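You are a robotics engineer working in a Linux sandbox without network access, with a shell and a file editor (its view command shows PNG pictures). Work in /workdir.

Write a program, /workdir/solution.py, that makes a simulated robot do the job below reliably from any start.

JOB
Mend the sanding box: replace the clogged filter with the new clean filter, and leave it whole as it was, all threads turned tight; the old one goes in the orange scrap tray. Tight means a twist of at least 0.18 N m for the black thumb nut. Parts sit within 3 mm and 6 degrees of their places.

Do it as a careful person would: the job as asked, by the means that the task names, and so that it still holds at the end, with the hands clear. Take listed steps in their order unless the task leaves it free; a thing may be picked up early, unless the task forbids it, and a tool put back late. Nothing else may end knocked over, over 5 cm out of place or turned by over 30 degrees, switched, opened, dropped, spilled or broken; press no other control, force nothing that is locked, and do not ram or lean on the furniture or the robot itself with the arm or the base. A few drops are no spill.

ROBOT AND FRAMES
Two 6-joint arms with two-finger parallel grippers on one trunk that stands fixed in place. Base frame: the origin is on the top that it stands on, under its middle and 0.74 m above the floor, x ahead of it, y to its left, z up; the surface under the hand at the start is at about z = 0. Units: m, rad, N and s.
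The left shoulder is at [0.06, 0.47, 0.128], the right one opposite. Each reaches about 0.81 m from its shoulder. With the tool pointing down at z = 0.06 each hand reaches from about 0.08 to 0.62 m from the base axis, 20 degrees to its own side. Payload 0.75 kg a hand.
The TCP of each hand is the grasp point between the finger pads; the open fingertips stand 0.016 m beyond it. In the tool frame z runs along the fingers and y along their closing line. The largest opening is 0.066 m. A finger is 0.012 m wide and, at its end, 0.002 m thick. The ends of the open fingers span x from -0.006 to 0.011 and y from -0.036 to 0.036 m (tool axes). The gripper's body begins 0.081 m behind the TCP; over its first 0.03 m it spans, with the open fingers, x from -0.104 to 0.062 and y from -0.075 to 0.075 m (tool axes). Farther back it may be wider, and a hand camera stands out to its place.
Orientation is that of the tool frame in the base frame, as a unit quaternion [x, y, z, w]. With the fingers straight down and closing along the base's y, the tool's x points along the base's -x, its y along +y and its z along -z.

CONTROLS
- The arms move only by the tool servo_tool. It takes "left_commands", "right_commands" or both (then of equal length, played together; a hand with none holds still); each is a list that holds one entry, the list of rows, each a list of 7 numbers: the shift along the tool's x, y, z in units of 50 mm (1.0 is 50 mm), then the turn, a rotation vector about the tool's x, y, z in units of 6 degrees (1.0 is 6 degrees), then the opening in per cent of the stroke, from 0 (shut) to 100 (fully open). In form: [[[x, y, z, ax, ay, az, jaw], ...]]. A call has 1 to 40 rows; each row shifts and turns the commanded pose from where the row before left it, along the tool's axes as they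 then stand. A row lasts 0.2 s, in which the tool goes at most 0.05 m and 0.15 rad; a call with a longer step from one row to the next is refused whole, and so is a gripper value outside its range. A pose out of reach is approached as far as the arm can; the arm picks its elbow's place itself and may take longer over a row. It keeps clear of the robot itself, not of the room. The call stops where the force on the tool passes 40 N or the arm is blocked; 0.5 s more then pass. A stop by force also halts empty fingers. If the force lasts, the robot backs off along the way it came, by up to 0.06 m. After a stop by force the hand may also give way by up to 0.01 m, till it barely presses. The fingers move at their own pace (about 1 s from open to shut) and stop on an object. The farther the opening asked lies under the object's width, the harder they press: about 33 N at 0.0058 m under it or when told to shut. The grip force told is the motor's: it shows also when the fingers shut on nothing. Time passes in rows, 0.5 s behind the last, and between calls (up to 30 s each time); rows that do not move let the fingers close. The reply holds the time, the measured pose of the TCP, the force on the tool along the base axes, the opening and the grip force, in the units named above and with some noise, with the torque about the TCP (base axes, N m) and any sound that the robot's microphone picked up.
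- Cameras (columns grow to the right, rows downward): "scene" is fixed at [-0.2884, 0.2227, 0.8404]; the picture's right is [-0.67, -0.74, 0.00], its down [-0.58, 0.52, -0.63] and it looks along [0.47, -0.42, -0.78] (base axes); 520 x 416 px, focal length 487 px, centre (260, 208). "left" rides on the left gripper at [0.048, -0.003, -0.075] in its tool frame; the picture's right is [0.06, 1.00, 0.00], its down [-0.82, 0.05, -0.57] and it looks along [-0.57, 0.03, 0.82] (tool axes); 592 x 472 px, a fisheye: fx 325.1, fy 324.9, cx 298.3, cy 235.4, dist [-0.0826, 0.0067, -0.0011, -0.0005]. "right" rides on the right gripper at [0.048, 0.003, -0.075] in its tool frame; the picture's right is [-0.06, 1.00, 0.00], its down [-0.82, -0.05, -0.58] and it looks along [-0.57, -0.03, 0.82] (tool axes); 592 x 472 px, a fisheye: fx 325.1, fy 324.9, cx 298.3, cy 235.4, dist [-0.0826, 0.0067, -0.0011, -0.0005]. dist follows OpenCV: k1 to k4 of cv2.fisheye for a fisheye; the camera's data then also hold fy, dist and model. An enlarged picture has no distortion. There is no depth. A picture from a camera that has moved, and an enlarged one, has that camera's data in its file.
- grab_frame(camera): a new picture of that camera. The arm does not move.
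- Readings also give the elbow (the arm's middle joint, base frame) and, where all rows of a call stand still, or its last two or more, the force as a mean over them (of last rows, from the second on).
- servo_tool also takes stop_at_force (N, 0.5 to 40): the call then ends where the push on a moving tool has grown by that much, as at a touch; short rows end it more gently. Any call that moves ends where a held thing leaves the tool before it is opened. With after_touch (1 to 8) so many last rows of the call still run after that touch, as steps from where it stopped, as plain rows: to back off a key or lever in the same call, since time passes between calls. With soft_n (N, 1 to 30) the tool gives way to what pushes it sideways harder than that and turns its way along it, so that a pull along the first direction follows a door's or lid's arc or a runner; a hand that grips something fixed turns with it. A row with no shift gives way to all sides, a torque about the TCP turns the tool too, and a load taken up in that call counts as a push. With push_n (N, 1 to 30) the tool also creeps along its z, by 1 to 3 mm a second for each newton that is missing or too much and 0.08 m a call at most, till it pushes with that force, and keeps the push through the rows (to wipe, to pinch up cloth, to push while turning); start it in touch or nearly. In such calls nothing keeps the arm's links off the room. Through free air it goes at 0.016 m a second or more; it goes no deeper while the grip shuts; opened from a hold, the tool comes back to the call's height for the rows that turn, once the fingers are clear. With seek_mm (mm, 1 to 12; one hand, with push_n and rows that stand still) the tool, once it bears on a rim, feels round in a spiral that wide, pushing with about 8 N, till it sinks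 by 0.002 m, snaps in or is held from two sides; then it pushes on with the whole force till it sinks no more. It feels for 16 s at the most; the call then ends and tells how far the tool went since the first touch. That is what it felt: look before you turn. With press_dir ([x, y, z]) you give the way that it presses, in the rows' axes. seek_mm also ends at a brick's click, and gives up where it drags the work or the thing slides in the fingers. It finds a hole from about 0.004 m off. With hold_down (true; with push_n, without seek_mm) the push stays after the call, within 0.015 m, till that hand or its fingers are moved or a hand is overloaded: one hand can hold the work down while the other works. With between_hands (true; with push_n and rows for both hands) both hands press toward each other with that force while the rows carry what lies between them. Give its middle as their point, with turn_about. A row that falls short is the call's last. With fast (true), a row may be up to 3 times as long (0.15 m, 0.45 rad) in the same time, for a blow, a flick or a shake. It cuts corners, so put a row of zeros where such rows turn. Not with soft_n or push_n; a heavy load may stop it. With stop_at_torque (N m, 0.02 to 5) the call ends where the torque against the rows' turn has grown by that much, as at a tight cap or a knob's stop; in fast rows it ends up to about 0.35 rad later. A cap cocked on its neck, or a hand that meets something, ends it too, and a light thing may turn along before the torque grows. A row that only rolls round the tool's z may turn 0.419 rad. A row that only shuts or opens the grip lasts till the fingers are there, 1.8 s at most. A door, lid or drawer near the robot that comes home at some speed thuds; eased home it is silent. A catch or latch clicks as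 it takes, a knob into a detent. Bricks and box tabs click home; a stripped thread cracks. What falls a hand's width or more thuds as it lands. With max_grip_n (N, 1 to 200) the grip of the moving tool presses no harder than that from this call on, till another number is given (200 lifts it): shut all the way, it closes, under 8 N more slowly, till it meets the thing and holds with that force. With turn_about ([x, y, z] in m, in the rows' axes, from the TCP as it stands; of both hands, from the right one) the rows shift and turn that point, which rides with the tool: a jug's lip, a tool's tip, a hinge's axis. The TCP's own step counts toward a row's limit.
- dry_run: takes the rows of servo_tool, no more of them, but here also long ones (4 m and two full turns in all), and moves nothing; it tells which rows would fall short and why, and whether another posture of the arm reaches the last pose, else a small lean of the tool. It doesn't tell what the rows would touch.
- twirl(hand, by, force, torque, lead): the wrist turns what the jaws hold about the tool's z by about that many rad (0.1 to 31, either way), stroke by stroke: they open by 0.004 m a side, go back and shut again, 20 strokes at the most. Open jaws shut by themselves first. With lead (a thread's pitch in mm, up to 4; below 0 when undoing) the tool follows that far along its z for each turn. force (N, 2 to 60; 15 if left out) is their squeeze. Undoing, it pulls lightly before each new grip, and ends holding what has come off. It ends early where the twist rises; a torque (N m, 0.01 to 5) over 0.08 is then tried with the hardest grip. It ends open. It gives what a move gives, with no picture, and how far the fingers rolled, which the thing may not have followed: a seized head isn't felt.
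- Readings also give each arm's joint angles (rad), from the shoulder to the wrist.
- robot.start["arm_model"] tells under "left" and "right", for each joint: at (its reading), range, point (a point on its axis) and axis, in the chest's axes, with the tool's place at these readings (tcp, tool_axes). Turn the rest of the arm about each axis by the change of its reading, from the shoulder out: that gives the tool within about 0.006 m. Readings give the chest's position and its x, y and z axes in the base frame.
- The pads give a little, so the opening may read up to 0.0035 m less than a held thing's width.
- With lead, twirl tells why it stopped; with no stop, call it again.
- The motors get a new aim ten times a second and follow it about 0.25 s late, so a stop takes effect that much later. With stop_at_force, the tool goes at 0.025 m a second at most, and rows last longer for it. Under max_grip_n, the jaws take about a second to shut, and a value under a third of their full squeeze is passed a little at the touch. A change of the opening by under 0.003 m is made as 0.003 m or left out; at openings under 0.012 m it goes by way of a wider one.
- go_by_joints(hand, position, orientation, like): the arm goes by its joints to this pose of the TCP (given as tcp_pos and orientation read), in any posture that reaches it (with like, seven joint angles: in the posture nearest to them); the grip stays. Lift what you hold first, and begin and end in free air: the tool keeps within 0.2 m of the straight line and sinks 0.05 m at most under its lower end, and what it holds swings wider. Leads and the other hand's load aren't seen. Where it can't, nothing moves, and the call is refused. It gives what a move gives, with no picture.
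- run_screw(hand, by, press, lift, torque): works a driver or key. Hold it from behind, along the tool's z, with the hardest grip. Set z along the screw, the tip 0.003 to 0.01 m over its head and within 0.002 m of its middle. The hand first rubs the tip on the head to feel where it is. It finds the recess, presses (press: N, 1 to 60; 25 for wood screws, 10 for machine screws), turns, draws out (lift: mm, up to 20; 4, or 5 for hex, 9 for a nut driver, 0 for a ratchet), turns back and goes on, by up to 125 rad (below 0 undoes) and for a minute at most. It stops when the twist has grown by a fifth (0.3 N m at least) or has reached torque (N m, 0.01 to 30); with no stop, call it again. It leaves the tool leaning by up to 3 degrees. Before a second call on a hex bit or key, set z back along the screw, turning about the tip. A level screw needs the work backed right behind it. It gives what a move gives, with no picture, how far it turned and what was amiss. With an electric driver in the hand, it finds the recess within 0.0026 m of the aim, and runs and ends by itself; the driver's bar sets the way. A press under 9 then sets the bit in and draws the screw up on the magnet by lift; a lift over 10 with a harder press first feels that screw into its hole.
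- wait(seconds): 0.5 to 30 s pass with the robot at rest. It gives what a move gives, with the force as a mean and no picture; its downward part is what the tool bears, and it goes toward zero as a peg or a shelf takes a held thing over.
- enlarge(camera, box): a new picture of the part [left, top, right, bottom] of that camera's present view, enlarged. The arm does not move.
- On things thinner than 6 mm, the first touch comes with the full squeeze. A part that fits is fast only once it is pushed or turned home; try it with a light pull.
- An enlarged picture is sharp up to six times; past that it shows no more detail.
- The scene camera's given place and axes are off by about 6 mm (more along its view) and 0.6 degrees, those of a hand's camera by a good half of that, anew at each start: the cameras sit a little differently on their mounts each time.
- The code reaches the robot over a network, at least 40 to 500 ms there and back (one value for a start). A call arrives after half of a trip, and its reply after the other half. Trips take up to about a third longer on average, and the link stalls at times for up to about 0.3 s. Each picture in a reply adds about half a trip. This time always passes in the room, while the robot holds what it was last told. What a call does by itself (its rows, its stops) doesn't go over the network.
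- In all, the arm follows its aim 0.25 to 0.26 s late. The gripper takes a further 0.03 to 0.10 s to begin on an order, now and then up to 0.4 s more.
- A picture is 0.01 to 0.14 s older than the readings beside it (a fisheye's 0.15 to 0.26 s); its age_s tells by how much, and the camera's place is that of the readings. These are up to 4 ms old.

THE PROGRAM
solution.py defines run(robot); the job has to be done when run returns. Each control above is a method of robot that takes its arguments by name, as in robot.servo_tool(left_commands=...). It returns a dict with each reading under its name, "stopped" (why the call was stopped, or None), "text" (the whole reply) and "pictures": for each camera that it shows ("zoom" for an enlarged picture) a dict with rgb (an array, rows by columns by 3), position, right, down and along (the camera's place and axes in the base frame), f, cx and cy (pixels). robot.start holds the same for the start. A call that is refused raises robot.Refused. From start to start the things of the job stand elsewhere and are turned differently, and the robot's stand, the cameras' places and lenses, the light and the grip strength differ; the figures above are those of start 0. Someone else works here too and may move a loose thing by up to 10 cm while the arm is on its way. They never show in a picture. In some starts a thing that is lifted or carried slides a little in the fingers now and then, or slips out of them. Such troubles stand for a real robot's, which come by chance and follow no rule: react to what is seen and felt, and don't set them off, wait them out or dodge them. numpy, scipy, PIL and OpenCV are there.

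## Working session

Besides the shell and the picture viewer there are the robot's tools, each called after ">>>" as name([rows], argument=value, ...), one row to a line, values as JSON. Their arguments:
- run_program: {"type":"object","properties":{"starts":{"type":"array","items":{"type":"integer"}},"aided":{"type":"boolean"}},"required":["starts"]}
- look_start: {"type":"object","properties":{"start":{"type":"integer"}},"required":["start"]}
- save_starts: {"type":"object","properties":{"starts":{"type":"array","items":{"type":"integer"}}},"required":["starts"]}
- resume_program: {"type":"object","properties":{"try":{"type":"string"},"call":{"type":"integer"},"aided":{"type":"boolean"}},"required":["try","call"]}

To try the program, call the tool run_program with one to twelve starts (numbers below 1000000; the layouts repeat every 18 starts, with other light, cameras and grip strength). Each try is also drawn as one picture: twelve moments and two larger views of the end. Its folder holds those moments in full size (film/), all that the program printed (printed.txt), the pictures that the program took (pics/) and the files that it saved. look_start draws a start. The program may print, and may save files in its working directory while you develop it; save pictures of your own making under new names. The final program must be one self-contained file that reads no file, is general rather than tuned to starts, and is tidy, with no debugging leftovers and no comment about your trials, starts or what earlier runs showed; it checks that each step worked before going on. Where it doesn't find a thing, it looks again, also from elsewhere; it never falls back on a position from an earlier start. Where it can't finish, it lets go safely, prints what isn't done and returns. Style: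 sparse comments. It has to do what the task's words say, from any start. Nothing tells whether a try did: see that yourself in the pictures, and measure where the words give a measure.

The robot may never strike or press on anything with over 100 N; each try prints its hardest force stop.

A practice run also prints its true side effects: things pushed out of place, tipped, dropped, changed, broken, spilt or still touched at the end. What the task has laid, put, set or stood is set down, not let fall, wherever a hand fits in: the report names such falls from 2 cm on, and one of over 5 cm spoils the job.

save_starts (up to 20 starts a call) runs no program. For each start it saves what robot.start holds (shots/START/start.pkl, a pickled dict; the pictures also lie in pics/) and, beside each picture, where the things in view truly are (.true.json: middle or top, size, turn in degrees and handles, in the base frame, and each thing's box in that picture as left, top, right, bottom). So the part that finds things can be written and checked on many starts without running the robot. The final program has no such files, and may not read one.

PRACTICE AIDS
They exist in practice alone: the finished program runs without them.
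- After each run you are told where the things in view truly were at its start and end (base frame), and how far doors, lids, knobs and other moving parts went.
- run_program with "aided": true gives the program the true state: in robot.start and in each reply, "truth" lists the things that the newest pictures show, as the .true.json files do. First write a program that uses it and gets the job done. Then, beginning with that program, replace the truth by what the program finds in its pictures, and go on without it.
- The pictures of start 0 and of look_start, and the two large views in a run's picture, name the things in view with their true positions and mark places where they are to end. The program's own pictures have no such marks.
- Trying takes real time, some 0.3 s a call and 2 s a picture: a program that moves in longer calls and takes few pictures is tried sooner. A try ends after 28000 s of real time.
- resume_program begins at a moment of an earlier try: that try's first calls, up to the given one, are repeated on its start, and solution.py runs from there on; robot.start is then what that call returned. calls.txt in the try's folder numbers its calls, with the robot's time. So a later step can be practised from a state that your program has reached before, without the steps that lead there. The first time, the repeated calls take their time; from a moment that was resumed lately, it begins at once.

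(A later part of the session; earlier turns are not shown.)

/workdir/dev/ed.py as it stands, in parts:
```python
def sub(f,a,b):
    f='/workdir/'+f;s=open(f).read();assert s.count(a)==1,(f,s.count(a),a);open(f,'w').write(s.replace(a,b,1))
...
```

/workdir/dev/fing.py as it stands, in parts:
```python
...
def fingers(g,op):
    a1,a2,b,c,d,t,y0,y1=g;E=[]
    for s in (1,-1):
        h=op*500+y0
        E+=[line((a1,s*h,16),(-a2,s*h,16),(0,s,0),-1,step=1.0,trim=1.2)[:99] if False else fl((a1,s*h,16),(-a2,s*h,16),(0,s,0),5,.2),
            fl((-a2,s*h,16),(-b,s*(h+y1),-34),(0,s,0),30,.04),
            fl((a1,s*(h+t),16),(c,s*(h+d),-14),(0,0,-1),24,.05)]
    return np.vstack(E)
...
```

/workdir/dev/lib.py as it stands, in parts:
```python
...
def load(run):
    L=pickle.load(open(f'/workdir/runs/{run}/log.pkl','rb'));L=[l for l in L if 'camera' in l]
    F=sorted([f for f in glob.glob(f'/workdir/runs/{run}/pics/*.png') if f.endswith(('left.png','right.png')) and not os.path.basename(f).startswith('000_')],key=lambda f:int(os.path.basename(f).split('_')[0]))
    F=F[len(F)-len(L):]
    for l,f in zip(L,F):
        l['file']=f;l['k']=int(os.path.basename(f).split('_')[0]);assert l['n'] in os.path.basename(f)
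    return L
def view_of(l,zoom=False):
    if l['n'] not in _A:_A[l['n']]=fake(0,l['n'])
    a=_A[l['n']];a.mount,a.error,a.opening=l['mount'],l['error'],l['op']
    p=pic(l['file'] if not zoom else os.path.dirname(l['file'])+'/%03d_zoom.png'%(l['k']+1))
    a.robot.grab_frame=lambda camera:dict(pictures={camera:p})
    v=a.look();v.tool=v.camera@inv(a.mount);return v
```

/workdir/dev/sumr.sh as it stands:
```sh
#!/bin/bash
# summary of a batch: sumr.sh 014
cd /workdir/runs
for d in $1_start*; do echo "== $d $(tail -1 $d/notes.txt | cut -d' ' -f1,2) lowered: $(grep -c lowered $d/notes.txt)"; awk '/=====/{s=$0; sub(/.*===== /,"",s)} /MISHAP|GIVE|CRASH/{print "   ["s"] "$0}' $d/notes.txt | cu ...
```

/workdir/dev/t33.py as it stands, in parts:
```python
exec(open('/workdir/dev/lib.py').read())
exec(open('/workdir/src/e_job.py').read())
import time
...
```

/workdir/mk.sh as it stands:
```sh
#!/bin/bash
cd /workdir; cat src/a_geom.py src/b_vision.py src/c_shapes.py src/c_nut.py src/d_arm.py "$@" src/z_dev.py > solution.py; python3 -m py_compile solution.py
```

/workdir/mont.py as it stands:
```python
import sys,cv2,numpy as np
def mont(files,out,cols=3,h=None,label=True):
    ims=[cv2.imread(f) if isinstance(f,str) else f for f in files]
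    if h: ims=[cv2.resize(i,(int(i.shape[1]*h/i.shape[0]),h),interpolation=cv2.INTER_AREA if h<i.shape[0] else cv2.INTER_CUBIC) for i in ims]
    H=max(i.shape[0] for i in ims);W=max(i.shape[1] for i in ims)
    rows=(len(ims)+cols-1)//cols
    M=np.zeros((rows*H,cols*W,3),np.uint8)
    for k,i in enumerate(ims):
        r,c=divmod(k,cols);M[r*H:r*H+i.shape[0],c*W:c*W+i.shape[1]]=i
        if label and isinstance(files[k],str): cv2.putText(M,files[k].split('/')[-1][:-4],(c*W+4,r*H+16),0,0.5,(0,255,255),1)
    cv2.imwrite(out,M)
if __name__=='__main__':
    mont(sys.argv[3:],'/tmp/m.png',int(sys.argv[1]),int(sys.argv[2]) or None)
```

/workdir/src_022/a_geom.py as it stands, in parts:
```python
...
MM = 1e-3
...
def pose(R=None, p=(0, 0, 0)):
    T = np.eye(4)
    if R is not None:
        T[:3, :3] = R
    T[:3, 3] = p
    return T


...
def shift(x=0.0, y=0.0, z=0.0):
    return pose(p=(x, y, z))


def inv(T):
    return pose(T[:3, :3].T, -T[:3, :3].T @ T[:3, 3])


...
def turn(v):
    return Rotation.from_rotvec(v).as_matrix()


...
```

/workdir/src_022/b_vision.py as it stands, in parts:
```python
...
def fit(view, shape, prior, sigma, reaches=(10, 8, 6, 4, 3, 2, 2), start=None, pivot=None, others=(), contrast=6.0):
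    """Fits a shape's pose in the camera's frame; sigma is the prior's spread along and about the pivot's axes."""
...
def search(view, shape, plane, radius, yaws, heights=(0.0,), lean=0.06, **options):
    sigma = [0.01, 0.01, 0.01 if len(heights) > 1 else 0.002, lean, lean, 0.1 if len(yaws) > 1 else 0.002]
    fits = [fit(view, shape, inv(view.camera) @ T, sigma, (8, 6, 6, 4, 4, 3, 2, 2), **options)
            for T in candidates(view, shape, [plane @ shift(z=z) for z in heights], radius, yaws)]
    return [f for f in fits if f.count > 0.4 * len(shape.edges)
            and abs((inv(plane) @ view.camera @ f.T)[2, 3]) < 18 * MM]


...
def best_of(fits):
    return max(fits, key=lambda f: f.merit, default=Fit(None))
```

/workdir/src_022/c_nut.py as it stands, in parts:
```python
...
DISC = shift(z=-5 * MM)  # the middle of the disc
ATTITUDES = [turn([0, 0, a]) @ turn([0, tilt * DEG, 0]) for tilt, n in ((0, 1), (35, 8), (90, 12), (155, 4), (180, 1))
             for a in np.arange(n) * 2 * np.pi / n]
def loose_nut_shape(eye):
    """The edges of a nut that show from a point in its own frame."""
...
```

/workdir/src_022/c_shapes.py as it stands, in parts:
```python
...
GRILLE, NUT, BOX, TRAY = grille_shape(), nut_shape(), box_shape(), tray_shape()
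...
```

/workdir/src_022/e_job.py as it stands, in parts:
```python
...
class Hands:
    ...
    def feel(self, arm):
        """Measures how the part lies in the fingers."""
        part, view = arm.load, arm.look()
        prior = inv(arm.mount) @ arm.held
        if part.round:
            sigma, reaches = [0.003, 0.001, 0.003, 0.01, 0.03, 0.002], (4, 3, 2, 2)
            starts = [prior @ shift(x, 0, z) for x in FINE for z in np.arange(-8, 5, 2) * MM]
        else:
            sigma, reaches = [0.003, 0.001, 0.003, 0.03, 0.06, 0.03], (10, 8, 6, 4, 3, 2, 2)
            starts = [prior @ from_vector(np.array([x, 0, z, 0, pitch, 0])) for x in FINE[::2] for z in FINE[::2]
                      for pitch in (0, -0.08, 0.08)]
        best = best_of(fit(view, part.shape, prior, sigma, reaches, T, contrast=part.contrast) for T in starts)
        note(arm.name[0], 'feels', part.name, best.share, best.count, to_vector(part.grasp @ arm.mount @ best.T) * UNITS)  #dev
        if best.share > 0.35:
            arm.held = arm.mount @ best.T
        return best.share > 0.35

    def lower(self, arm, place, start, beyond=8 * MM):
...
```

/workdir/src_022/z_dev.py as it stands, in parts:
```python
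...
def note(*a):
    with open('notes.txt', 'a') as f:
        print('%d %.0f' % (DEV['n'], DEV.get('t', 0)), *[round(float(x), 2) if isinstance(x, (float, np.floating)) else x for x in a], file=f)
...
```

```bash
cd /workdir && dev/sumr.sh 031; for s in 731 1007; do echo "#### $s"; awk '/===== fitting and tightening the right/{on=1} on' runs/031_start$s/notes.txt | grep -v "twist" | cut -c1-190 | head -60; done
```

```text
== 031_start1001 717 1082 lowered: 8
== 031_start1002 736 1055 lowered: 8
== 031_start1003 742 1147 lowered: 8
== 031_start1004 727 1072 lowered: 8
== 031_start1005 714 1126 lowered: 8
== 031_start1006 729 1081 lowered: 8
== 031_start1007 822 1412 lowered: 8
   [putting the clogged filter in the tray] 341 568 MISHAP the clogged filter slipped out of the fingers
   [fitting and tightening the right nut] 686 1153 MISHAP the fingers missed the right nut
== 031_start1008 747 1130 lowered: 8
   [fitting the grille] 439 620 MISHAP lost sight of the grille
== 031_start1009 741 1289 lowered: 8
   [fitting and tightening the left nut] 479 791 MISHAP lost sight of the left nut
== 031_start1010 726 990 lowered: 8
== 031_start724 701 1158 lowered: 8
== 031_start731 818 1290 lowered: 9
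   [fitting and tightening the right nut] 610 941 MISHAP the fingers missed the right nut
   [fitting and tightening the right nut] 679 1025 MISHAP the right nut is not to be seen on its stud
#### 731
591 914 ===== fitting and tightening the right nut
594 919 r sees box 0.74 572 [171.79 -46.8   81.6 ] 89.75 tilt 0.74 err [2.19 4.12 0.88]
598 925 r sees right nut 0.64 100 [ 309.04 -139.33   23.86] 89.98 tilt 0.07 err [2.39 4.83 0.87]
598 925 stance [89.75  0.  ] axis [-0.  0.  1.] []
601 929 r sees right nut 0.64 95 [ 308.44 -136.56   24.5 ] 89.75 tilt 0.17 err [2.39 4.83 0.87]
606 935 r sees right nut 0.19 97 [ 316.59 -137.72   23.23] 89.75 tilt 0.2 err [2.39 4.83 0.87]
609 939 r sees right nut 0.19 94 [ 306.63 -139.23   23.6 ] 89.75 tilt 0.15 err [2.39 4.83 0.87]
610 941 MISHAP the fingers missed the right nut
619 955 r sees box 0.73 573 [170.25 -46.68  81.37] 89.74 tilt 0.36 err [2.39 4.83 0.87]
623 961 r sees right nut 0.5 98 [ 219.27 -180.1    22.88] 89.75 tilt 0.19 err [2.39 4.47 0.88]
623 961 stance [89.74  0.  ] axis [0. 0. 1.] []
626 966 r sees right nut 0.42 96 [ 221.55 -176.28   21.4 ] 89.74 tilt 0.02 err [2.39 4.47 0.88]
628 968 r sees right nut 0.42 95 [ 221.25 -175.98   20.42] 89.74 tilt 0.03 err [2.39 4.47 0.88]
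630 971 r sees right nut 0.38 94 [ 220.98 -175.25   19.95] 89.74 tilt 0.03 err [2.39 4.47 0.88]
635 975 r sees right nut 0.35 94 [ 221.03 -175.02   20.06] 89.74 tilt 0.08 err [2.39 4.47 0.88]
636 977 r grips right nut 26.2 [ 0.65  0.58 -0.45  0.31 -0.21  0.  ]
641 984 r feels right nut 0.39 76 [ 1.92  0.02 -2.45  0.31  0.74  0.  ]
644 988 r feels right nut 0.4 77 [ 2.36 -0.06 -3.2   0.28  1.16  0.  ]
649 993 r sees box 0.69 329 [169.47 -46.8   81.37] 90.81 tilt 0.04 err [2.39 4.47 0.88]
666 1016 r lowered right nut [-0.03 -0.82  2.92 -0.06  0.01 -0.06] aim 1.5 [ 0.6 -0.8 11.7] []
667 1018 seated [-0.12 -0.83  2.91 -0.06  0.01 -0.06] [ 0.  -0.5  2.6] []
673 1023 r sees box 0.67 450 [169.36 -46.48  81.76] 91.09 tilt 0.08 err [2.37 4.44 0.88]
674 1023 r nut height 0.13 94 [ 0.03 -0.02  7.6 ] []
676 1025 r sees box 0.68 451 [169.23 -46.69  81.64] 91.07 tilt 0.11 err [2.4  4.51 0.88]
677 1025 r nut height 0.16 95 [-0.15  0.12 -0.59] []
678 1025 r sees box 0.69 450 [169.3  -46.73  81.56] 91.02 tilt 0.04 err [2.46 4.41 0.88]
679 1025 r nut height 0.16 95 [-0.2   0.06 -0.41] []
679 1025 MISHAP the right nut is not to be seen on its stud
686 1036 r sees box 0.69 573 [171.1  -45.95  82.54] 89.91 tilt 1.18 err [2.49 4.38 0.88]
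689 1041 r sees right nut 0.55 87 [ 143.04 -206.4    20.36] -0.39 tilt 1.37 err [1.8  5.34 0.84] TRUE []
691 1051 r sees right nut 0.63 88 [ 144.77 -203.42   20.86] 0.07 tilt 0.9 err [1.8  5.34 0.84] TRUE []
694 1062 r sees box 0.71 573 [169.1  -47.6   81.56] 89.74 tilt 0.79 err [1.8  5.34 0.84]
696 1066 r sees right nut 0.64 88 [ 145.25 -203.3    21.19] -0.26 tilt 1.04 err [2.31 4.74 0.87] TRUE []
696 1066 stance [89.74  0.  ] axis [0.01 0.01 1.  ] []
699 1078 r sees right nut 0.67 95 [ 143.72 -201.35   20.27] 89.74 tilt 0.03 err [2.31 4.74 0.87]
705 1086 r sees right nut 0.55 95 [ 143.26 -201.35   21.75] 89.74 tilt 0.05 err [2.31 4.74 0.87]
711 1092 r sees right nut 0.56 94 [ 142.49 -201.44   22.24] 89.74 tilt 0.1 err [2.31 4.74 0.87]
713 1094 r sees right nut 0.55 94 [ 142.73 -201.28   22.51] 89.74 tilt 0.1 err [2.31 4.74 0.87]
714 1096 r grips right nut 26.9 [ 2.92  0.23  2.91  0.13  0.78 -0.  ]
719 1103 r feels right nut 0.81 76 [ 2.55 -0.27  3.13  0.2  -1.45 -0.  ]
722 1107 r feels right nut 0.85 76 [ 2.66 -0.33  2.94  0.28 -1.78 -0.  ]
725 1110 r sees box 0.68 336 [169.72 -46.71  81.68] 90.92 tilt 0.19 err [2.31 4.74 0.87]
730 1118 r lowered right nut [ 0.5   0.    7.63  0.19 -0.14  0.01] aim 6.0 [-0.5 -0.5 11.2] []
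732 1128 right stopped stopped in row 2 (right hand): it sank and bears again, or is held from two sides; the commanded pose is now the measured one
732 1128 seated [-0.66  1.45 -0.44  0.61 -0.7   0.16] [0.6 0.  0.5] []
738 1134 r sees box 0.63 452 [169.01 -46.88  81.29] 91.17 tilt 0.15 err [2.34 4.55 0.88]
739 1134 r nut height 0.62 94 [0.61 0.24 6.7 ] []
742 1138 r sees box 0.67 310 [168.64 -46.81  81.59] 91.29 tilt 0.45 err [2.43 4.43 0.88]
746 1151 r stroke 5.84 5.39 26.2 [ 0.39  0.47 10.87] [-0.5 -1.   3.8] 0.0 []
749 1156 r sees box 0.66 286 [168.47 -46.98  81.08] 91.49 tilt 0.09 err [2.1  4.13 0.88]
753 1168 r stroke 4.98 5.38 26.7 [ 0.13  0.38 13.11] [ 0.8 -0.3  8.3] 0.05 []
756 1173 r sees box 0.66 288 [168.76 -47.01  81.34] 91.32 tilt 0.07 err [2.18 4.16 0.88]
759 1184 r stroke 4.13 5.38 26.9 [-0.58  0.2   9.71] [-0.5 -1.  11.3] 0.04 []
762 1189 r sees box 0.66 282 [168.58 -46.83  81.33] 91.58 tilt 0.1 err [2.14 4.1  0.88]
766 1202 r stroke 3.27 5.39 26.0 [ 0.1   0.59 11.44] [-1.2 -2.   6.6] 0.06 []
769 1206 r sees box 0.67 284 [168.48 -46.76  81.09] 91.52 tilt 0.13 err [2.17 4.19 0.88]
773 1219 r stroke 2.41 5.39 26.2 [ 0.91  0.48 10.13] [0.2 0.  7. ] -0.02 []
776 1224 r sees box 0.67 286 [168.35 -46.69  81.13] 91.63 tilt 0.04 err [2.23 4.08 0.88]
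780 1236 r stroke 1.55 5.39 26.9 [-0.42  0.19  9.02] [ 1.  2. 10.] 0.03 []
783 1241 r sees box 0.68 274 [168.35 -46.85  81.36] 91.59 tilt 0.07 err [2.19 4.06 0.88]
#### 1007
671 1129 ===== fitting and tightening the right nut
674 1134 r sees box 0.81 573 [160.68 -43.88  80.74] 89.63 tilt 0.49 err [-0.6   0.21  1.1 ]
678 1141 r sees right nut 0.77 98 [ 300.3  -136.12   25.15] 89.88 tilt 0.47 err [-0.59  0.69  1.1 ]
678 1141 stance [89.63  0.  ] axis [0.   0.01 1.  ] []
681 1145 r sees right nut 0.76 96 [ 299.43 -131.54   24.06] 89.63 tilt 0.15 err [-0.59  0.69  1.1 ]
683 1148 r sees right nut 0.2 96 [ 301.46 -130.46   27.18] 89.63 tilt 0.14 err [-0.59  0.69  1.1 ]
685 1151 r sees right nut 0.27 77 [ 284.64 -129.44   21.97] 89.63 tilt 0.21 err [-0.59  0.69  1.1 ]
686 1153 MISHAP the fingers missed the right nut
695 1168 r sees box 0.79 573 [159.73 -44.1   80.57] 89.62 tilt 0.07 err [-0.59  0.69  1.1 ]
699 1174 r sees right nut 0.76 99 [275.33 -69.13  21.23] 89.63 tilt 0.05 err [-0.6   0.76  1.1 ]
699 1174 stance [359.62   0.  ] axis [0. 0. 1.] []
702 1181 r sees right nut 0.74 96 [274.46 -70.11  23.55] -0.38 tilt 0.02 err [-0.6   0.76  1.1 ]
705 1185 r sees right nut 0.74 95 [274.66 -70.34  22.91] -0.38 tilt 0.14 err [-0.6   0.76  1.1 ]
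707 1189 r sees right nut 0.68 94 [274.79 -70.95  22.17] -0.38 tilt 0.24 err [-0.6   0.76  1.1 ]
708 1191 r grips right nut 26.0 [ 1.29 -1.05  0.97  0.14  0.18 -0.  ]
713 1198 r feels right nut 0.76 74 [ 1.56 -0.18  1.71  0.15 -0.25 -0.  ]
717 1206 r feels right nut 0.88 74 [ 1.85 -0.18 -0.75  0.04  0.94  0.  ]
724 1215 r sees box 0.74 337 [160.55 -44.46  80.95] 89.51 tilt 0.06 err [-0.6   0.76  1.1 ]
740 1240 r lowered right nut [-0.58  1.18 -0.06  0.22  0.07 -0.2 ] aim 0.0 [-1.6  2.2  6. ] []
741 1241 seated [-0.59  1.21 -0.15  0.22  0.07 -0.2 ] [ 0.3 -0.6  6.9] []
746 1246 r sees box 0.67 451 [160.78 -44.46  81.1 ] 89.54 tilt 0.06 err [-0.54  0.75  1.1 ]
747 1246 r nut height 0.68 95 [0.32 0.32 6.  ] []
750 1250 r sees box 0.7 270 [160.62 -44.3   81.02] 89.56 tilt 0.25 err [-0.57  0.7   1.1 ]
753 1262 r stroke 5.15 5.38 26.8 [ 1.21  1.06 11.83] [ 1.7 -1.6  5. ] 0.05 []
756 1268 r sees box 0.68 262 [160.72 -44.23  81.07] 89.53 tilt 0.04 err [-0.61  0.45  1.1 ]
761 1282 r stroke 4.29 5.39 26.0 [ 1.4   1.17 12.18] [0.7 3.9 3.4] 0.04 []
764 1288 r sees box 0.69 260 [160.86 -44.23  80.99] 89.59 tilt 0.06 err [-0.58  0.47  1.1 ]
769 1303 r stroke 3.43 5.38 26.3 [1.59 0.92 9.33] [-1.7 -0.6  1. ] 0.03 []
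772 1308 r sees box 0.68 259 [160.89 -44.17  81.18] 89.59 tilt 0.05 err [-0.52  0.47  1.1 ]
776 1321 r stroke 2.58 5.38 26.8 [ 0.38  0.83 11.47] [-0.2  0.9  7.9] 0.02 []
779 1327 r sees box 0.68 258 [160.75 -44.12  81.18] 89.53 tilt 0.05 err [-0.55  0.5   1.1 ]
783 1340 r stroke 1.72 5.39 26.8 [0.03 0.34 8.25] [ 1.  -2.6 10.1] 0.05 []
786 1346 r sees box 0.67 250 [160.91 -44.06  81.23] 89.56 tilt 0.06 err [-0.57  0.45  1.1 ]
790 1359 r stroke 0.86 5.39 26.3 [0.84 0.7  7.51] [-0.4  0.9  8.1] 0.01 []
793 1365 r sees box 0.65 251 [160.75 -43.8   81.07] 89.52 tilt 0.01 err [-0.53  0.48  1.1 ]
797 1378 r stroke 0.0 5.38 26.0 [0.39 0.5  6.82] [ 0.  -0.4  7.4] 0.07 []
800 1384 r sees box 0.65 246 [160.76 -43.86  81.07] 89.53 tilt 0.07 err [-0.52  0.48  1.1 ]
804 1390 right stopped stopped in row 3 (right hand): the torque grew by the amount asked; the commanded pose is now the measured one
804 1390 r stroke -0.05 0.3 26.8 [0.02 1.02 7.33] [-0.2 -1.5  0.9] -0.16 []
809 1396 r sees box 0.69 456 [161.33 -43.99  81.39] 89.56 tilt 0.27 err [-0.45  0.47  1.1 ]
810 1396 r nut height 0.65 95 [0.22 0.37 0.14] []
813 1400 r sees box 0.79 247 [161.08 -43.81  81.  ] 89.58 tilt 0.31 err [-0.54  0.72  1.1 ]
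```

```bash
cd /workdir && sed -n 1,40p dev/lib.py | head -60; cat dev/v40.py; python3 dev/v40.py 031_start731:601 031_start731:606 031_start731:623 031_start731:626 031_start731:635 031_start731:641 031_start731:649 031_start731:673 031_start731:689
```

```text
import sys,json,pickle,glob,os
sys.path.insert(0,'/workdir');sys.path.insert(0,'/workdir/dev')
for _f in ('a_geom','b_vision','c_shapes','c_nut','d_arm'): exec(open(f'/workdir/src/{_f}.py').read())
from mont import mont
np.set_printoptions(precision=2,suppress=True,linewidth=200)
UNITS=np.array([1e3,1e3,1e3,57.3,57.3,57.3])
def note(*a): pass
def pic(path):
    p=json.load(open(path[:-4]+'.json'));p['rgb']=np.ascontiguousarray(cv2.imread(path)[...,::-1]);return p
def draw(v,k=2,gamma=1,marks=None):
    im=cv2.resize((255*(v.rgb[...,::-1]/255.)**gamma).astype(np.uint8),None,fx=k,fy=k,interpolation=cv2.INTER_CUBIC)
    for uv,ag in ([v.marks] if marks is None else marks):
        for p,a in zip(uv,np.broadcast_to(ag,len(uv))): cv2.circle(im,tuple(int(x) for x in np.round(((p+.5)*k-.5)*8)),9,(0,int(255*a),int(255*(1-a))),-1,cv2.LINE_AA,3)
    return im
def rectify(v,T,x0,x1,y0,y1,res,z=0):
    """T: thing in camera frame"""
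    X,Y=np.meshgrid(np.arange(x0,x1,res),np.arange(y0,y1,res));P=np.stack([X,-Y,0*X+z],-1)*MM
    return np.ascontiguousarray(v.sample(v.project(apply(T,P)),v.rgb)[...,::-1])
def bundle(views,Ts,fn,g,sg,iters=8,reach=3):
    g=np.array(g,float);g0=g.copy();n=len(g);Ts=list(Ts)
    for it in range(iters):
        S=fn(g);D=[(fn(g+1e-3*np.eye(n)[i]).edges[:,:3]-S.edges[:,:3])/1e-3 for i in range(n)]
        S.edges=np.c_[S.edges,np.arange(len(S.edges))]
        N=n+6*len(views);H=np.zeros((N,N));b=np.zeros(N);rs=[]
        for k,(v,T) in enumerate(zip(views,Ts)):
            E,P,uv,nn=visible_edges(v,S,T,());idx=E[:,10].astype(int)
            off,st=nearest_edges(v,uv,nn,E[:,9],reach)
            gr=np.stack([((v.project(P+d*1e-5)-uv)*nn).sum(1)/1e-5 for d in T[:3,:3].T],1)
            J=np.zeros((len(E),N));J[:,n+6*k:n+6*k+6]=np.c_[gr,np.cross(E[:,:3],gr)]
            for i in range(n):J[:,i]=(gr*D[i][idx]).sum(1)
            w=st**2/(st**2+36)/(1+(off/(reach/3))**2)**1.5
            H+=J.T@(J*w[:,None]);b+=J.T@(w*off);v.marks=(uv,st**2/(st**2+36)*np.exp(-off**2));rs.append(v.marks[1].mean())
        H[:n,:n]+=np.diag(1/np.array(sg,float)**2);b[:n]-=(g-g0)/np.array(sg,float)**2;H[n:,n:]+=np.eye(N-n)*1e2
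        d=np.linalg.solve(H,b);g+=d[:n]
        Ts=[T@from_vector(d[n+6*k:n+6*k+6]) for k,T in enumerate(Ts)]
    return g,Ts,np.array(rs)
class Bot: pass
def fake(start=0,name='left'):
    r=Bot();r.start=pickle.load(open(f'/workdir/shots/{start%18}/start.pkl','rb'));return Arm(r,name)
def keep(*a): pass
exec(open('/workdir/dev/lib.py').read())
F=[]
for i,a in enumerate(sys.argv[1:]):
    run,c=a.split(':');l=[l for l in load(run) if l['call']==int(c)][0];v=view_of(l)
    im=draw(v,1,0.7,marks=[]);cv2.imwrite(f'/tmp/{run[-7:]}_{c}.png',im);F.append(f'/tmp/{run[-7:]}_{c}.png')
os.system('python3 /workdir/mont.py 3 400 '+' '.join(F))
```

View /tmp/m.png

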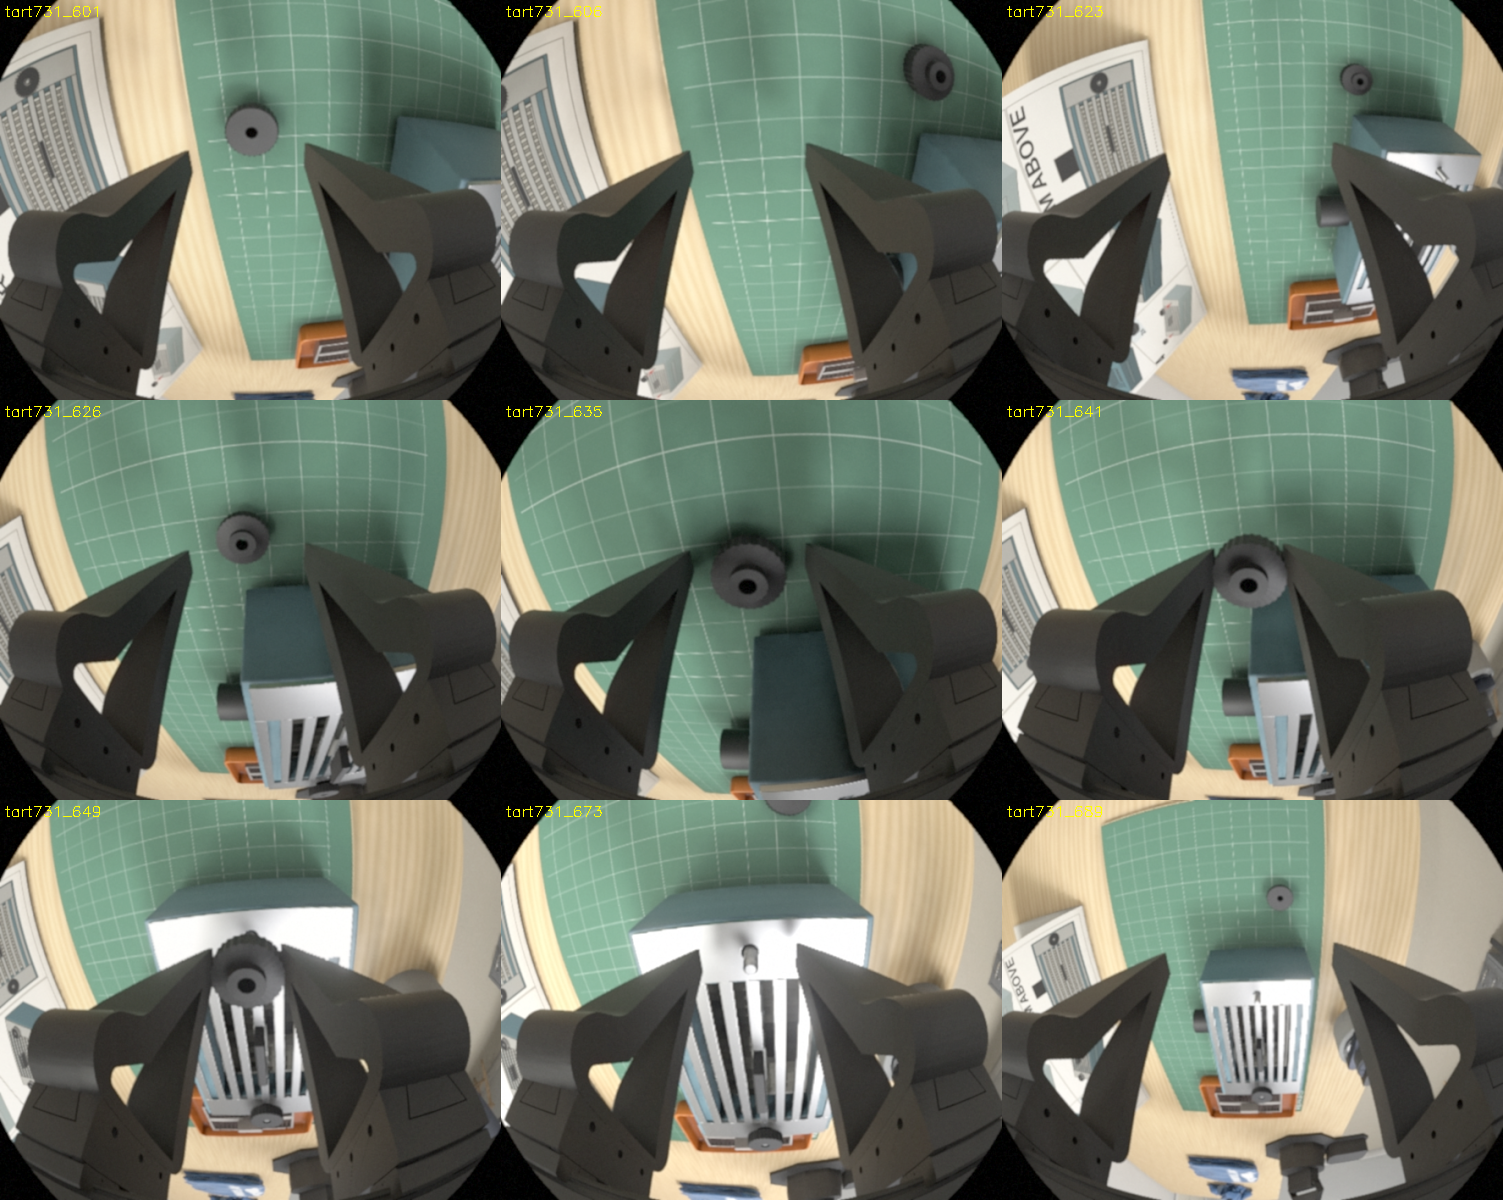

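```bash
cd /workdir && sed -n 40,80p dev/lib.py; cat > dev/t62.py <<'E'
exec(open('/workdir/dev/lib.py').read())
import re
from multiprocessing import Pool
FINE = np.arange(-4, 5, 2) * MM
FLIP = DISC @ pose(turn([np.pi, 0, 0])) @ inv(DISC)
def one(run):
    out=[]
    try: L=load(run)
    except Exception as e: return out
    calls={int(l.split()[0]):l for l in open(f'/workdir/runs/{run}/notes.txt') if re.search('feels (left|right) nut',l)}
    for l in L:
        if l['call'] in calls and l['load']:
            v=view_of(l);prior=inv(l['mount'])@l['held']
            sigma, reaches = [0.003, 0.001, 0.003, 0.01, 0.03, 0.002], (4, 3, 2, 2)
            r=[]
            for P,sh in ((prior,NUT),(prior,None),(prior@FLIP,None)):
                sh=sh or loose_nut_shape(inv(P)[:3,3])
                b=best_of(fit(v,sh,P,sigma,reaches,P@shift(x,0,z),contrast=3.) for x in FINE for z in np.arange(-6,7,2)*MM)
                r+=[b.share,b.merit]
            out.append((run,l['call'],*r))
    return out
if __name__=='__main__':
    runs=[d.split('/')[-1] for p in sys.argv[1:] for d in sorted(glob.glob(f'/workdir/runs/{p}_start*'))]
    R=sum(Pool(8).map(one,runs),[])
    A=np.array([r[2:] for r in R]);print(len(R))
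    for k in np.argsort(A[:,2]-A[:,4])[:25]: print(R[k][:2],A[k])
    print(np.percentile(A[:,2]-A[:,4],[1,5,25,50,95]), np.percentile(A[:,0],[1,5,25,50,95]))
E
nproc; time python3 dev/t62.py 031 028 025 022 021 030
```

```text
def keep(*a): pass
_A={}
def load(run):
    L=pickle.load(open(f'/workdir/runs/{run}/log.pkl','rb'));L=[l for l in L if 'camera' in l]
    F=sorted([f for f in glob.glob(f'/workdir/runs/{run}/pics/*.png') if f.endswith(('left.png','right.png')) and not os.path.basename(f).startswith('000_')],key=lambda f:int(os.path.basename(f).split('_')[0]))
    F=F[len(F)-len(L):]
    for l,f in zip(L,F):
        l['file']=f;l['k']=int(os.path.basename(f).split('_')[0]);assert l['n'] in os.path.basename(f)
    return L
def view_of(l,zoom=False):
    if l['n'] not in _A:_A[l['n']]=fake(0,l['n'])
    a=_A[l['n']];a.mount,a.error,a.opening=l['mount'],l['error'],l['op']
    p=pic(l['file'] if not zoom else os.path.dirname(l['file'])+'/%03d_zoom.png'%(l['k']+1))
    a.robot.grab_frame=lambda camera:dict(pictures={camera:p})
    v=a.look();v.tool=v.camera@inv(a.mount);return v
2
590
('031_start731', 644) [ 0.39 11.99  0.52 18.36  0.59 36.07]
('031_start731', 641) [ 0.39 11.34  0.53 19.38  0.59 36.42]
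('030_start50', 311) [0.33 8.04 0.32 7.14 0.28 7.46]
('030_start50', 317) [ 0.35  8.53  0.4   9.8   0.35 11.93]
('028_start48', 529) [ 0.59 25.54  0.48 14.73  0.29  8.66]
('030_start50', 512) [ 0.71 38.6   0.5  16.14  0.28  8.  ]
('030_start52', 490) [ 0.64 29.63  0.5  15.66  0.27  6.98]
('030_start52', 284) [ 0.65 30.82  0.52 16.88  0.28  7.98]
('028_start45', 551) [ 0.67 33.08  0.56 20.09  0.32 10.6 ]
('021_start36', 736) [ 0.73 38.4   0.64 26.33  0.4  16.26]
('021_start36', 392) [ 0.68 33.64  0.57 21.02  0.33 11.13]
('028_start48', 532) [ 0.6  26.86  0.52 17.45  0.28  7.69]
('028_start43', 537) [ 0.62 28.32  0.55 19.09  0.3   9.15]
('030_start52', 347) [ 0.66 31.13  0.53 17.57  0.28  7.91]
('030_start52', 560) [ 0.66 30.98  0.54 18.09  0.3   8.66]
('030_start52', 382) [ 0.66 31.51  0.55 19.03  0.3   9.02]
('021_start36', 387) [ 0.71 37.41  0.63 25.1   0.38 14.29]
('028_start45', 548) [ 0.68 35.42  0.58 21.09  0.33 10.88]
('030_start52', 534) [ 0.67 32.55  0.55 18.5   0.3   8.61]
('028_start46', 529) [ 0.6  27.35  0.57 20.39  0.32 10.24]
('021_start38', 375) [ 0.6  27.27  0.56 21.28  0.31 10.19]
('028_start46', 532) [ 0.66 31.58  0.57 20.74  0.32 10.54]
('030_start45', 718) [ 0.78 44.5   0.52 17.29  0.27  7.6 ]
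('030_start52', 506) [ 0.65 30.26  0.53 17.54  0.28  7.61]
('031_start731', 495) [ 0.68 33.73  0.57 20.6   0.32  9.94]
[0.23 0.26 0.3  0.35 0.42] [0.58 0.65 0.7  0.75 0.87]
real	1m37.462s
user	3m11.307s
sys	0m0.721s
```

```bash
cd /workdir && grep -E "feels left nut" runs/030_start50/notes.txt | cut -c1-60 | head -20; python3 dev/v40.py 030_start50:311 030_start50:317 030_start50:$(grep -E "feels left nut" runs/030_start50/notes.txt | sed -n 2p | cut -d' ' -f1)
```

```text
104 165 l feels left nut 0.72 74 [ 0.8  -0.02  0.55 -0.   -0
260 394 l feels left nut 0.76 72 [ 0.94  0.01  1.91  0.05 -0
263 398 l feels left nut 0.71 72 [ 0.98  0.02  1.87  0.07 -0
283 426 l feels left nut 0.74 73 [ 0.82  0.    1.98  0.1  -0
298 445 l feels left nut 0.75 72 [1.1  0.03 1.68 0.08 0.42 0
311 466 l feels left nut 0.33 74 [2.27 0.17 0.9  0.07 0.96 0
317 475 l feels left nut 0.34 75 [ 2.44  0.03 -2.06  0.07  1
367 537 l feels left nut 0.74 74 [ 2.1   0.07  0.7   0.07 -0
371 543 l feels left nut 0.7 74 [ 2.19  0.1   0.52  0.08 -0.
```

View /tmp/m.png

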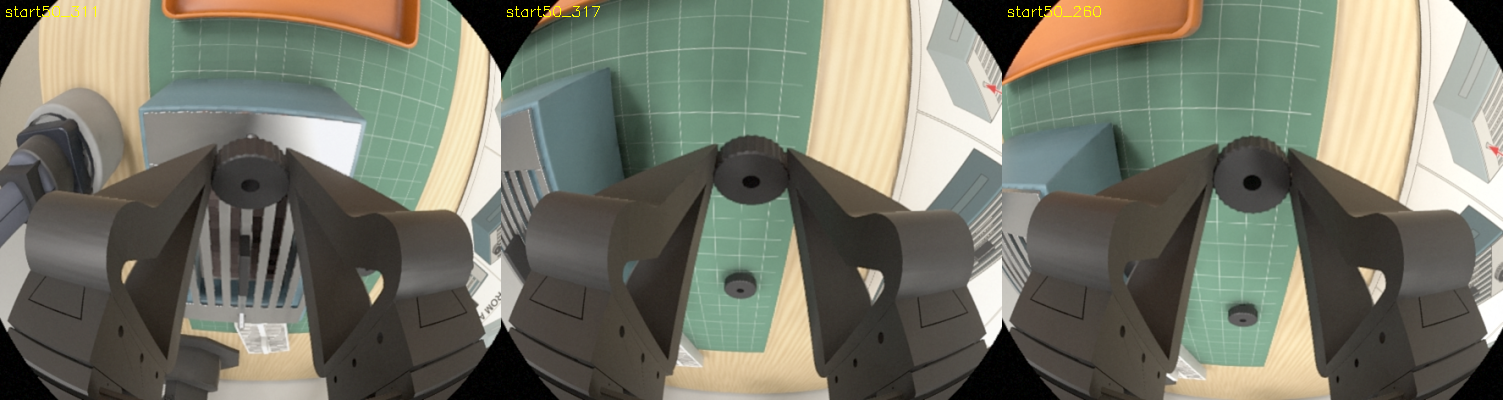

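```bash
cd /workdir && python3 - <<'E'
import sys; sys.path.insert(0,'dev')
from ed import sub
f='src/e_job.py'
sub(f,'''        """Measures how the part lies in the fingers."""
''','''        """Measures how the part lies in the fingers; false if it lies far off, or is a nut with its hub up."""
''')
sub(f,'''        if best.share > 0.35:
            arm.held = arm.mount @ best.T
        return best.share > 0.35
''','''        least = 0.35
        if part.round:
            shape = loose_nut_shape(inv(prior @ OVER)[:3, 3])
            least = max(least, best_of(fit(view, shape, prior @ OVER, sigma, reaches, T @ OVER, contrast=part.contrast)
                                       for T in starts).share)
            note('flipped', least)  #dev
        if best.share > least:
            arm.held = arm.mount @ best.T
        return best.share > least
''')
sub('src/c_nut.py','''ATTITUDES = [''','''OVER = DISC @ pose(turn([np.pi, 0, 0])) @ inv(DISC)
ATTITUDES = [''')
E
python3 - <<'E'
import re,numpy as np
step=None
for l in open('/workdir/runs/031_start1005/notes.txt'):
    if '=====' in l: print(l.strip())
    elif re.search('sees box|lowered|seated|stroke|pull',l): print('   ',l.strip()[:100])
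E
```

```text
12 18 ===== finding the clean filter
18 32 ===== finding the scrap tray
22 40 ===== taking off the left nut
    25 46 l sees box 0.7 564 [161.59 -42.87  85.43] 90.96 tilt 0.07 err [0. 0. 0.]
    28 50 l sees box 0.63 479 [160.16 -43.33  83.61] 89.37 tilt 0.31 err [ 0.06 -0.02 -1.63]
    32 55 l sees box 0.6 472 [160.09 -43.22  84.49] 89.33 tilt 0.08 err [-0.1  -0.28 -1.63]
    36 61 l sees box 0.66 260 [159.43 -44.05  84.68] 88.99 tilt 0.35 err [-0.15 -0.22 -1.63]
    38 66 l stroke 0.86 -5.38 26.6 [-1.02  0.19  8.  ] [-0.6  0.6 11.1] -0.04 []
    41 71 l sees box 0.66 262 [159.01 -43.49  84.22] 88.72 tilt 0.04 err [ 0.2  -0.2  -1.63]
    46 81 l stroke 1.71 -5.39 26.8 [-1.6  -0.31  9.98] [-1.4 -0.5  0.6] -0.02 []
    49 86 l sees box 0.66 266 [159.53 -42.76  84.4 ] 89.2 tilt 0.12 err [ 0.2  -0.23 -1.63]
    53 93 l stroke 2.57 -5.39 26.2 [ 1.59 -0.62  9.25] [-0.4 -0.4  9. ] -0.02 []
    56 99 l sees box 0.66 261 [159.57 -42.47  84.11] 89.31 tilt 0.12 err [ 0.31 -0.28 -1.63]
    62 109 l stroke 3.43 -5.39 26.1 [ 0.09 -0.28  9.54] [-1.5  2.1  8.2] -0.05 []
    65 114 l sees box 0.66 262 [158.8  -42.64  84.16] 88.83 tilt 0.07 err [ 0.21 -0.23 -1.63]
    68 121 l stroke 4.29 -5.39 26.6 [ 0.07 -0.09 12.23] [ 0.2 -0.8 -0.3] -0.02 []
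    71 126 l sees box 0.67 284 [159.37 -42.67  83.98] 89.19 tilt 0.06 err [ 0.27 -0.25 -1.63]
    74 133 l stroke 5.15 -5.39 26.8 [ 0.35 -0.09 10.99] [-1.6  1.2  3. ] -0.05 []
    77 138 l sees box 0.66 265 [159.35 -42.72  84.03] 89.25 tilt 0.07 err [ 0.32 -0.28 -1.63]
    80 145 l stroke 6.0 -5.39 26.1 [ 0.56 -0.24 14.7 ] [ 0.2 -4.  -0.4] -0.03 []
    83 150 l sees box 0.67 285 [159.41 -42.62  84.19] 89.19 tilt 0.04 err [ 0.27 -0.24 -1.63]
    86 157 l stroke 6.86 -5.39 26.2 [ 0.58  0.18 13.24] [ 0.2 -1.1  7.9] 0.01 []
    90 162 l sees box 0.59 451 [160.24 -42.22  84.14] 89.6 tilt 0.42 err [ 0.29 -0.28 -1.63]
    97 170 l sees box 0.62 378 [160.23 -42.27  84.68] 89.58 tilt 0.04 err [-0.13 -0.29 -1.63]
    97 170 l pull 5.43 [-0.9 -1.  -2.6]
    116 194 l lowered left nut [ 0.26 -0.35  0.3  -0.    0.17  0.16] aim -0.5 [ 0.9 -0.6  9.2] []
126 211 ===== taking off the right nut
    129 216 r sees box 0.8 573 [167.06 -45.74  80.69] 92.07 tilt 2.39 err [0. 0. 0.]
    132 220 r sees box 0.75 476 [164.28 -44.62  80.55] 89.8 tilt 0.45 err [ 0.75  2.27 -2.73]
    134 222 r sees box 0.75 469 [163.51 -44.44  81.26] 89.91 tilt 0.08 err [ 0.91  2.69 -2.73]
    138 228 r sees box 0.64 234 [163.58 -44.45  81.11] 89.55 tilt 0.34 err [ 0.87  2.62 -2.73]
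    141 234 r stroke 0.86 -5.39 26.2 [ 0.41 -0.35  7.48] [-0.9 -7.4  4.8] -0.01 []
    144 239 r sees box 0.65 241 [163.88 -44.17  81.92] 89.44 tilt 0.33 err [ 1.17  2.45 -2.72]
    149 248 r stroke 1.71 -5.38 26.7 [ 0.71 -0.57  9.02] [-0.3 -2.1  2.6] -0.06 []
    152 253 r sees box 0.65 242 [163.29 -44.42  81.36] 89.79 tilt 0.13 err [ 0.85  2.41 -2.73]
    157 262 r stroke 2.57 -5.39 26.7 [ 0.87 -0.41  9.57] [-0.7 -4.   3.2] 0.02 []
    160 266 r sees box 0.65 240 [163.55 -44.39  81.52] 89.59 tilt 0.04 err [ 0.97  2.46 -2.73]
    163 273 r stroke 3.43 -5.39 26.1 [-0.3   0.2  10.83] [2.5 2.3 0.1] -0.04 []
    166 277 r sees box 0.66 242 [163.55 -44.27  81.26] 89.59 tilt 0.21 err [ 0.93  2.45 -2.73]
    170 285 r stroke 4.29 -5.39 26.6 [-0.23  0.   10.95] [-0.8 -8.5  2.4] -0.01 []
    173 290 r sees box 0.66 246 [163.84 -44.1   81.61] 89.5 tilt 0.33 err [ 1.14  2.43 -2.72]
    177 297 r stroke 5.14 -5.38 26.8 [-0.04  0.37 11.52] [1.4 4.  0.3] -0.02 []
    180 302 r sees box 0.65 242 [163.46 -44.4   81.03] 89.74 tilt 0.28 err [ 0.81  2.38 -2.73]
    184 309 r stroke 6.0 -5.38 26.2 [ 0.96 -0.9  12.78] [-0.1  0.4  3.6] -0.04 []
    187 314 r sees box 0.67 244 [163.42 -44.17  81.53] 89.72 tilt 0.25 err [ 1.1   2.39 -2.72]
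    190 321 r stroke 6.86 -5.39 26.4 [-0.01  0.19 12.99] [0.9 3.6 0.7] 0.04 []
    193 324 r sees box 0.73 456 [163.62 -44.54  81.44] 89.62 tilt 0.14 err [ 0.86  2.47 -2.73]
    201 332 r sees box 0.72 366 [163.25 -44.43  81.28] 89.96 tilt 0.04 err [ 0.88  2.61 -2.73]
    201 332 r pull 4.24 [ 0.1  0.8 -2.7]
    228 367 r lowered right nut [-0.53  0.04 -2.4   0.5  -0.17 -0.3 ] aim -5.0 [-0.4  1.   8.4] []
237 381 ===== taking off the grille
    240 387 l sees box 0.69 566 [160.97 -42.03  84.94] 89.53 tilt 0.31 err [-0.14 -0.26 -1.63]
    279 440 l lowered grille [ 0.83 -0.04 -0.08  0.   -0.12 -0.24] aim -0.47 [ 0.  -0.8 10.4] []
286 450 ===== putting the clogged filter in the tray
    291 460 l sees box 0.78 324 [161.33 -41.97  83.63] 89.37 tilt 0.37 err [ 0.12 -0.44 -1.63]
    328 510 l lowered clogged filter [ 0.67 -0.72  0.58 -0.34 -0.08 -0.07] aim -0.45 [ 0.1 -0.1 14.4] []
338 525 ===== fitting the clean filter
    341 530 r sees box 0.76 324 [163.53 -43.98  80.04] 89.26 tilt 0.69 err [ 0.84  2.6  -2.73]
    344 534 r sees box 0.82 242 [161.63 -43.89  80.25] 89.34 tilt 0.67 err [ 0.78  3.28 -2.73]
    346 536 r sees box 0.77 234 [162.59 -43.93  79.89] 89.55 tilt 0.06 err [ 0.77  2.61 -2.73]
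    405 608 r lowered clean filter [-0.15  0.52  1.42  0.29 -0.14 -0.03] aim -2.0 [-0.3  0.6 13.5] []
    414 617 r sees box 0.74 166 [162.55 -43.99  80.69] 89.64 tilt 0.36 err [ 0.79  2.56 -2.73]
416 624 ===== fitting the grille
    420 631 l sees box 0.75 324 [161.64 -42.04  83.52] 89.73 tilt 0.31 err [-0.26 -0.44 -1.62]
    423 635 l sees box 0.69 238 [161.54 -41.42  83.4 ] 89.58 tilt 0.19 err [ 0.05 -0.39 -1.63]
    427 639 l sees box 0.62 217 [161.08 -42.27  84.53] 89.66 tilt 0.25 err [-0.12 -0.31 -1.63]
    463 694 l lowered grille [-0.03  0.32  1.19 -0.42 -0.27 -0.03] aim -1.0 [-0.1 -3.4  7. ] []
471 703 ===== fitting and tightening the left nut
    473 705 l sees box 0.68 573 [162.23 -39.77  83.9 ] 89.56 tilt 0.13 err [ 0.09 -0.46 -1.63]
    495 737 l sees box 0.64 338 [160.74 -41.2   83.52] 89.59 tilt 0.24 err [ 0.01 -0.35 -1.63]
    497 738 l sees box 0.62 335 [160.71 -41.91  84.94] 89.65 tilt 0.2 err [-0.17 -0.19 -1.63]
    508 751 l lowered left nut [-0.77 -0.96 -0.   -0.27  0.16  0.02] aim -1.5 [-0.5 -1.6  8.8] []
    509 752 seated [-0.57 -0.79 -0.   -0.28 -0.    0.02] [0.  1.  0.6] []
    517 761 l sees box 0.56 451 [160.8  -40.96  84.43] 89.62 tilt 0.11 err [-0.02 -0.06 -1.63]
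    521 765 l sees box 0.62 219 [160.63 -41.94  84.4 ] 89.99 tilt 0.24 err [-0.11  0.01 -1.63]
    525 777 l stroke 6.05 5.39 26.6 [ 1.45 -0.47 13.57] [-0.4 -0.2  5.3] 0.05 []
    528 783 l sees box 0.62 220 [160.27 -41.94  84.44] 89.52 tilt 0.13 err [-0.13 -0.23 -1.63]
    533 797 l stroke 5.2 5.39 26.2 [-0.26 -1.47 12.57] [-1.3  1.1  5.8] 0.0 []
    536 803 l sees box 0.61 216 [160.68 -41.55  84.29] 90.02 tilt 0.14 err [-0.2  -0.12 -1.63]
    541 817 l stroke 4.34 5.38 26.6 [-0.62 -1.65 10.02] [ 1.   0.2 10. ] 0.03 []
    544 822 l sees box 0.63 216 [160.97 -41.19  84.48] 90.18 tilt 0.07 err [-0.34 -0.13 -1.62]
    549 836 l stroke 3.48 5.38 26.8 [ 0.39 -1.56 10.18] [-1.2  0.1  6.8] 0.04 []
    552 840 l sees box 0.64 219 [160.57 -41.3   84.64] 89.83 tilt 0.12 err [-0.36 -0.19 -1.63]
    557 854 l stroke 2.62 5.39 26.2 [-0.34 -1.67  9.82] [-1.7  1.8 11.5] 0.04 []
    560 859 l sees box 0.61 216 [160.66 -40.93  84.28] 90.05 tilt 0.12 err [-0.25 -0.14 -1.63]
    564 872 l stroke 1.77 5.38 26.4 [ 0.43 -1.29  7.88] [-0.1  0.6  8.8] 0.03 []
    567 877 l sees box 0.59 218 [160.73 -41.11  84.09] 89.71 tilt 0.06 err [-0.13 -0.13 -1.63]
    572 892 l stroke 0.91 5.39 26.8 [-0.22 -1.61  8.26] [ 0.2 -1.3  6.1] 0.14 []
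    575 897 l sees box 0.61 219 [160.58 -40.53  84.31] 89.98 tilt 0.02 err [-0.17 -0.08 -1.63]
    579 902 l stroke 0.89 0.15 26.6 [-0.14  0.1   7.87] [ 0.8  1.3 -1.4] -0.24 []
    582 905 l sees box 0.57 449 [160.25 -40.93  84.91] 89.33 tilt 0.22 err [-0.19 -0.07 -1.63]
    586 909 l sees box 0.65 232 [160.88 -40.41  84.42] 90.07 tilt 0.27 err [ 0.02 -0.13 -1.63]
596 925 ===== fitting and tightening the right nut
    599 930 r sees box 0.79 573 [164.59 -42.35  81.07] 89.27 tilt 0.61 err [ 0.77  2.2  -2.73]
    626 967 r sees box 0.72 328 [164.28 -41.98  81.23] 89.81 tilt 0.18 err [ 0.78  2.81 -2.73]
    637 978 r lowered right nut [-0.36  0.2  -0.85  0.06  0.17  0.14] aim -1.5 [-0.8  0.  11.6] []
    638 979 seated [-0.48  0.2  -0.85  0.05  0.17 -0.02] [-1.6  0.   8.3] []
    643 983 r sees box 0.67 449 [163.87 -42.17  81.38] 89.96 tilt 0.25 err [ 0.7   2.97 -2.73]
    647 988 r sees box 0.7 329 [162.78 -42.29  81.21] 90.81 tilt 0.63 err [ 0.85  2.76 -2.73]
    650 999 r stroke 4.32 5.39 26.2 [ 1.03  1.17 11.59] [-0.5  1.5  8. ] 0.04 []
    653 1003 r sees box 0.7 324 [163.09 -42.1   81.39] 90.75 tilt 0.11 err [ 1.17  2.22 -2.72]
    657 1015 r stroke 3.46 5.39 26.1 [ 1.16  0.63 10.  ] [-0.2  3.   3.7] 0.0 []
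    660 1020 r sees box 0.68 323 [163.56 -42.14  81.41] 90.67 tilt 0.14 err [ 1.26  2.15 -2.72]
    665 1034 r stroke 2.6 5.39 26.2 [ 1.18  1.05 11.  ] [-1. -1.  4.] 0.03 []
    668 1038 r sees box 0.69 318 [163.62 -42.03  81.51] 90.58 tilt 0.08 err [ 1.4   2.17 -2.71]
    672 1051 r stroke 1.75 5.39 26.8 [0.27 0.79 8.79] [1.  0.2 4.8] 0.03 []
    675 1055 r sees box 0.68 311 [163.73 -41.91  81.51] 90.54 tilt 0.04 err [ 1.32  2.19 -2.71]
    680 1069 r stroke 0.89 5.4 26.6 [-0.09  0.99  7.98] [ 0.4 -0.7  7. ] 0.05 []
    683 1074 r sees box 0.68 310 [163.12 -41.6   81.54] 90.76 tilt 0.01 err [ 1.33  2.15 -2.71]
    688 1087 r stroke 0.03 5.39 26.1 [0.8  0.55 7.15] [-1.6 -3.5  2. ] 0.02 []
    691 1092 r sees box 0.68 314 [163.34 -41.6   81.59] 90.79 tilt 0.07 err [ 1.34  2.13 -2.71]
    694 1103 r stroke -0.83 5.39 26.6 [-0.17  0.9   4.59] [0.9 1.8 5.5] 0.08 []
    697 1108 r sees box 0.67 299 [162.99 -41.82  81.46] 90.69 tilt 0.08 err [ 1.28  2.17 -2.72]
    701 1113 r stroke -0.87 0.25 26.8 [0.13 0.16 6.9 ] [-0.8 -1.1 -0.5] -0.18 []
    704 1116 r sees box 0.67 445 [164.5  -41.36  81.66] 89.83 tilt 0.72 err [ 1.24  2.1  -2.72]
    708 1120 r sees box 0.79 236 [163.57 -41.35  81.16] 90.31 tilt 0.27 err [ 0.87  2.71 -2.73]
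```

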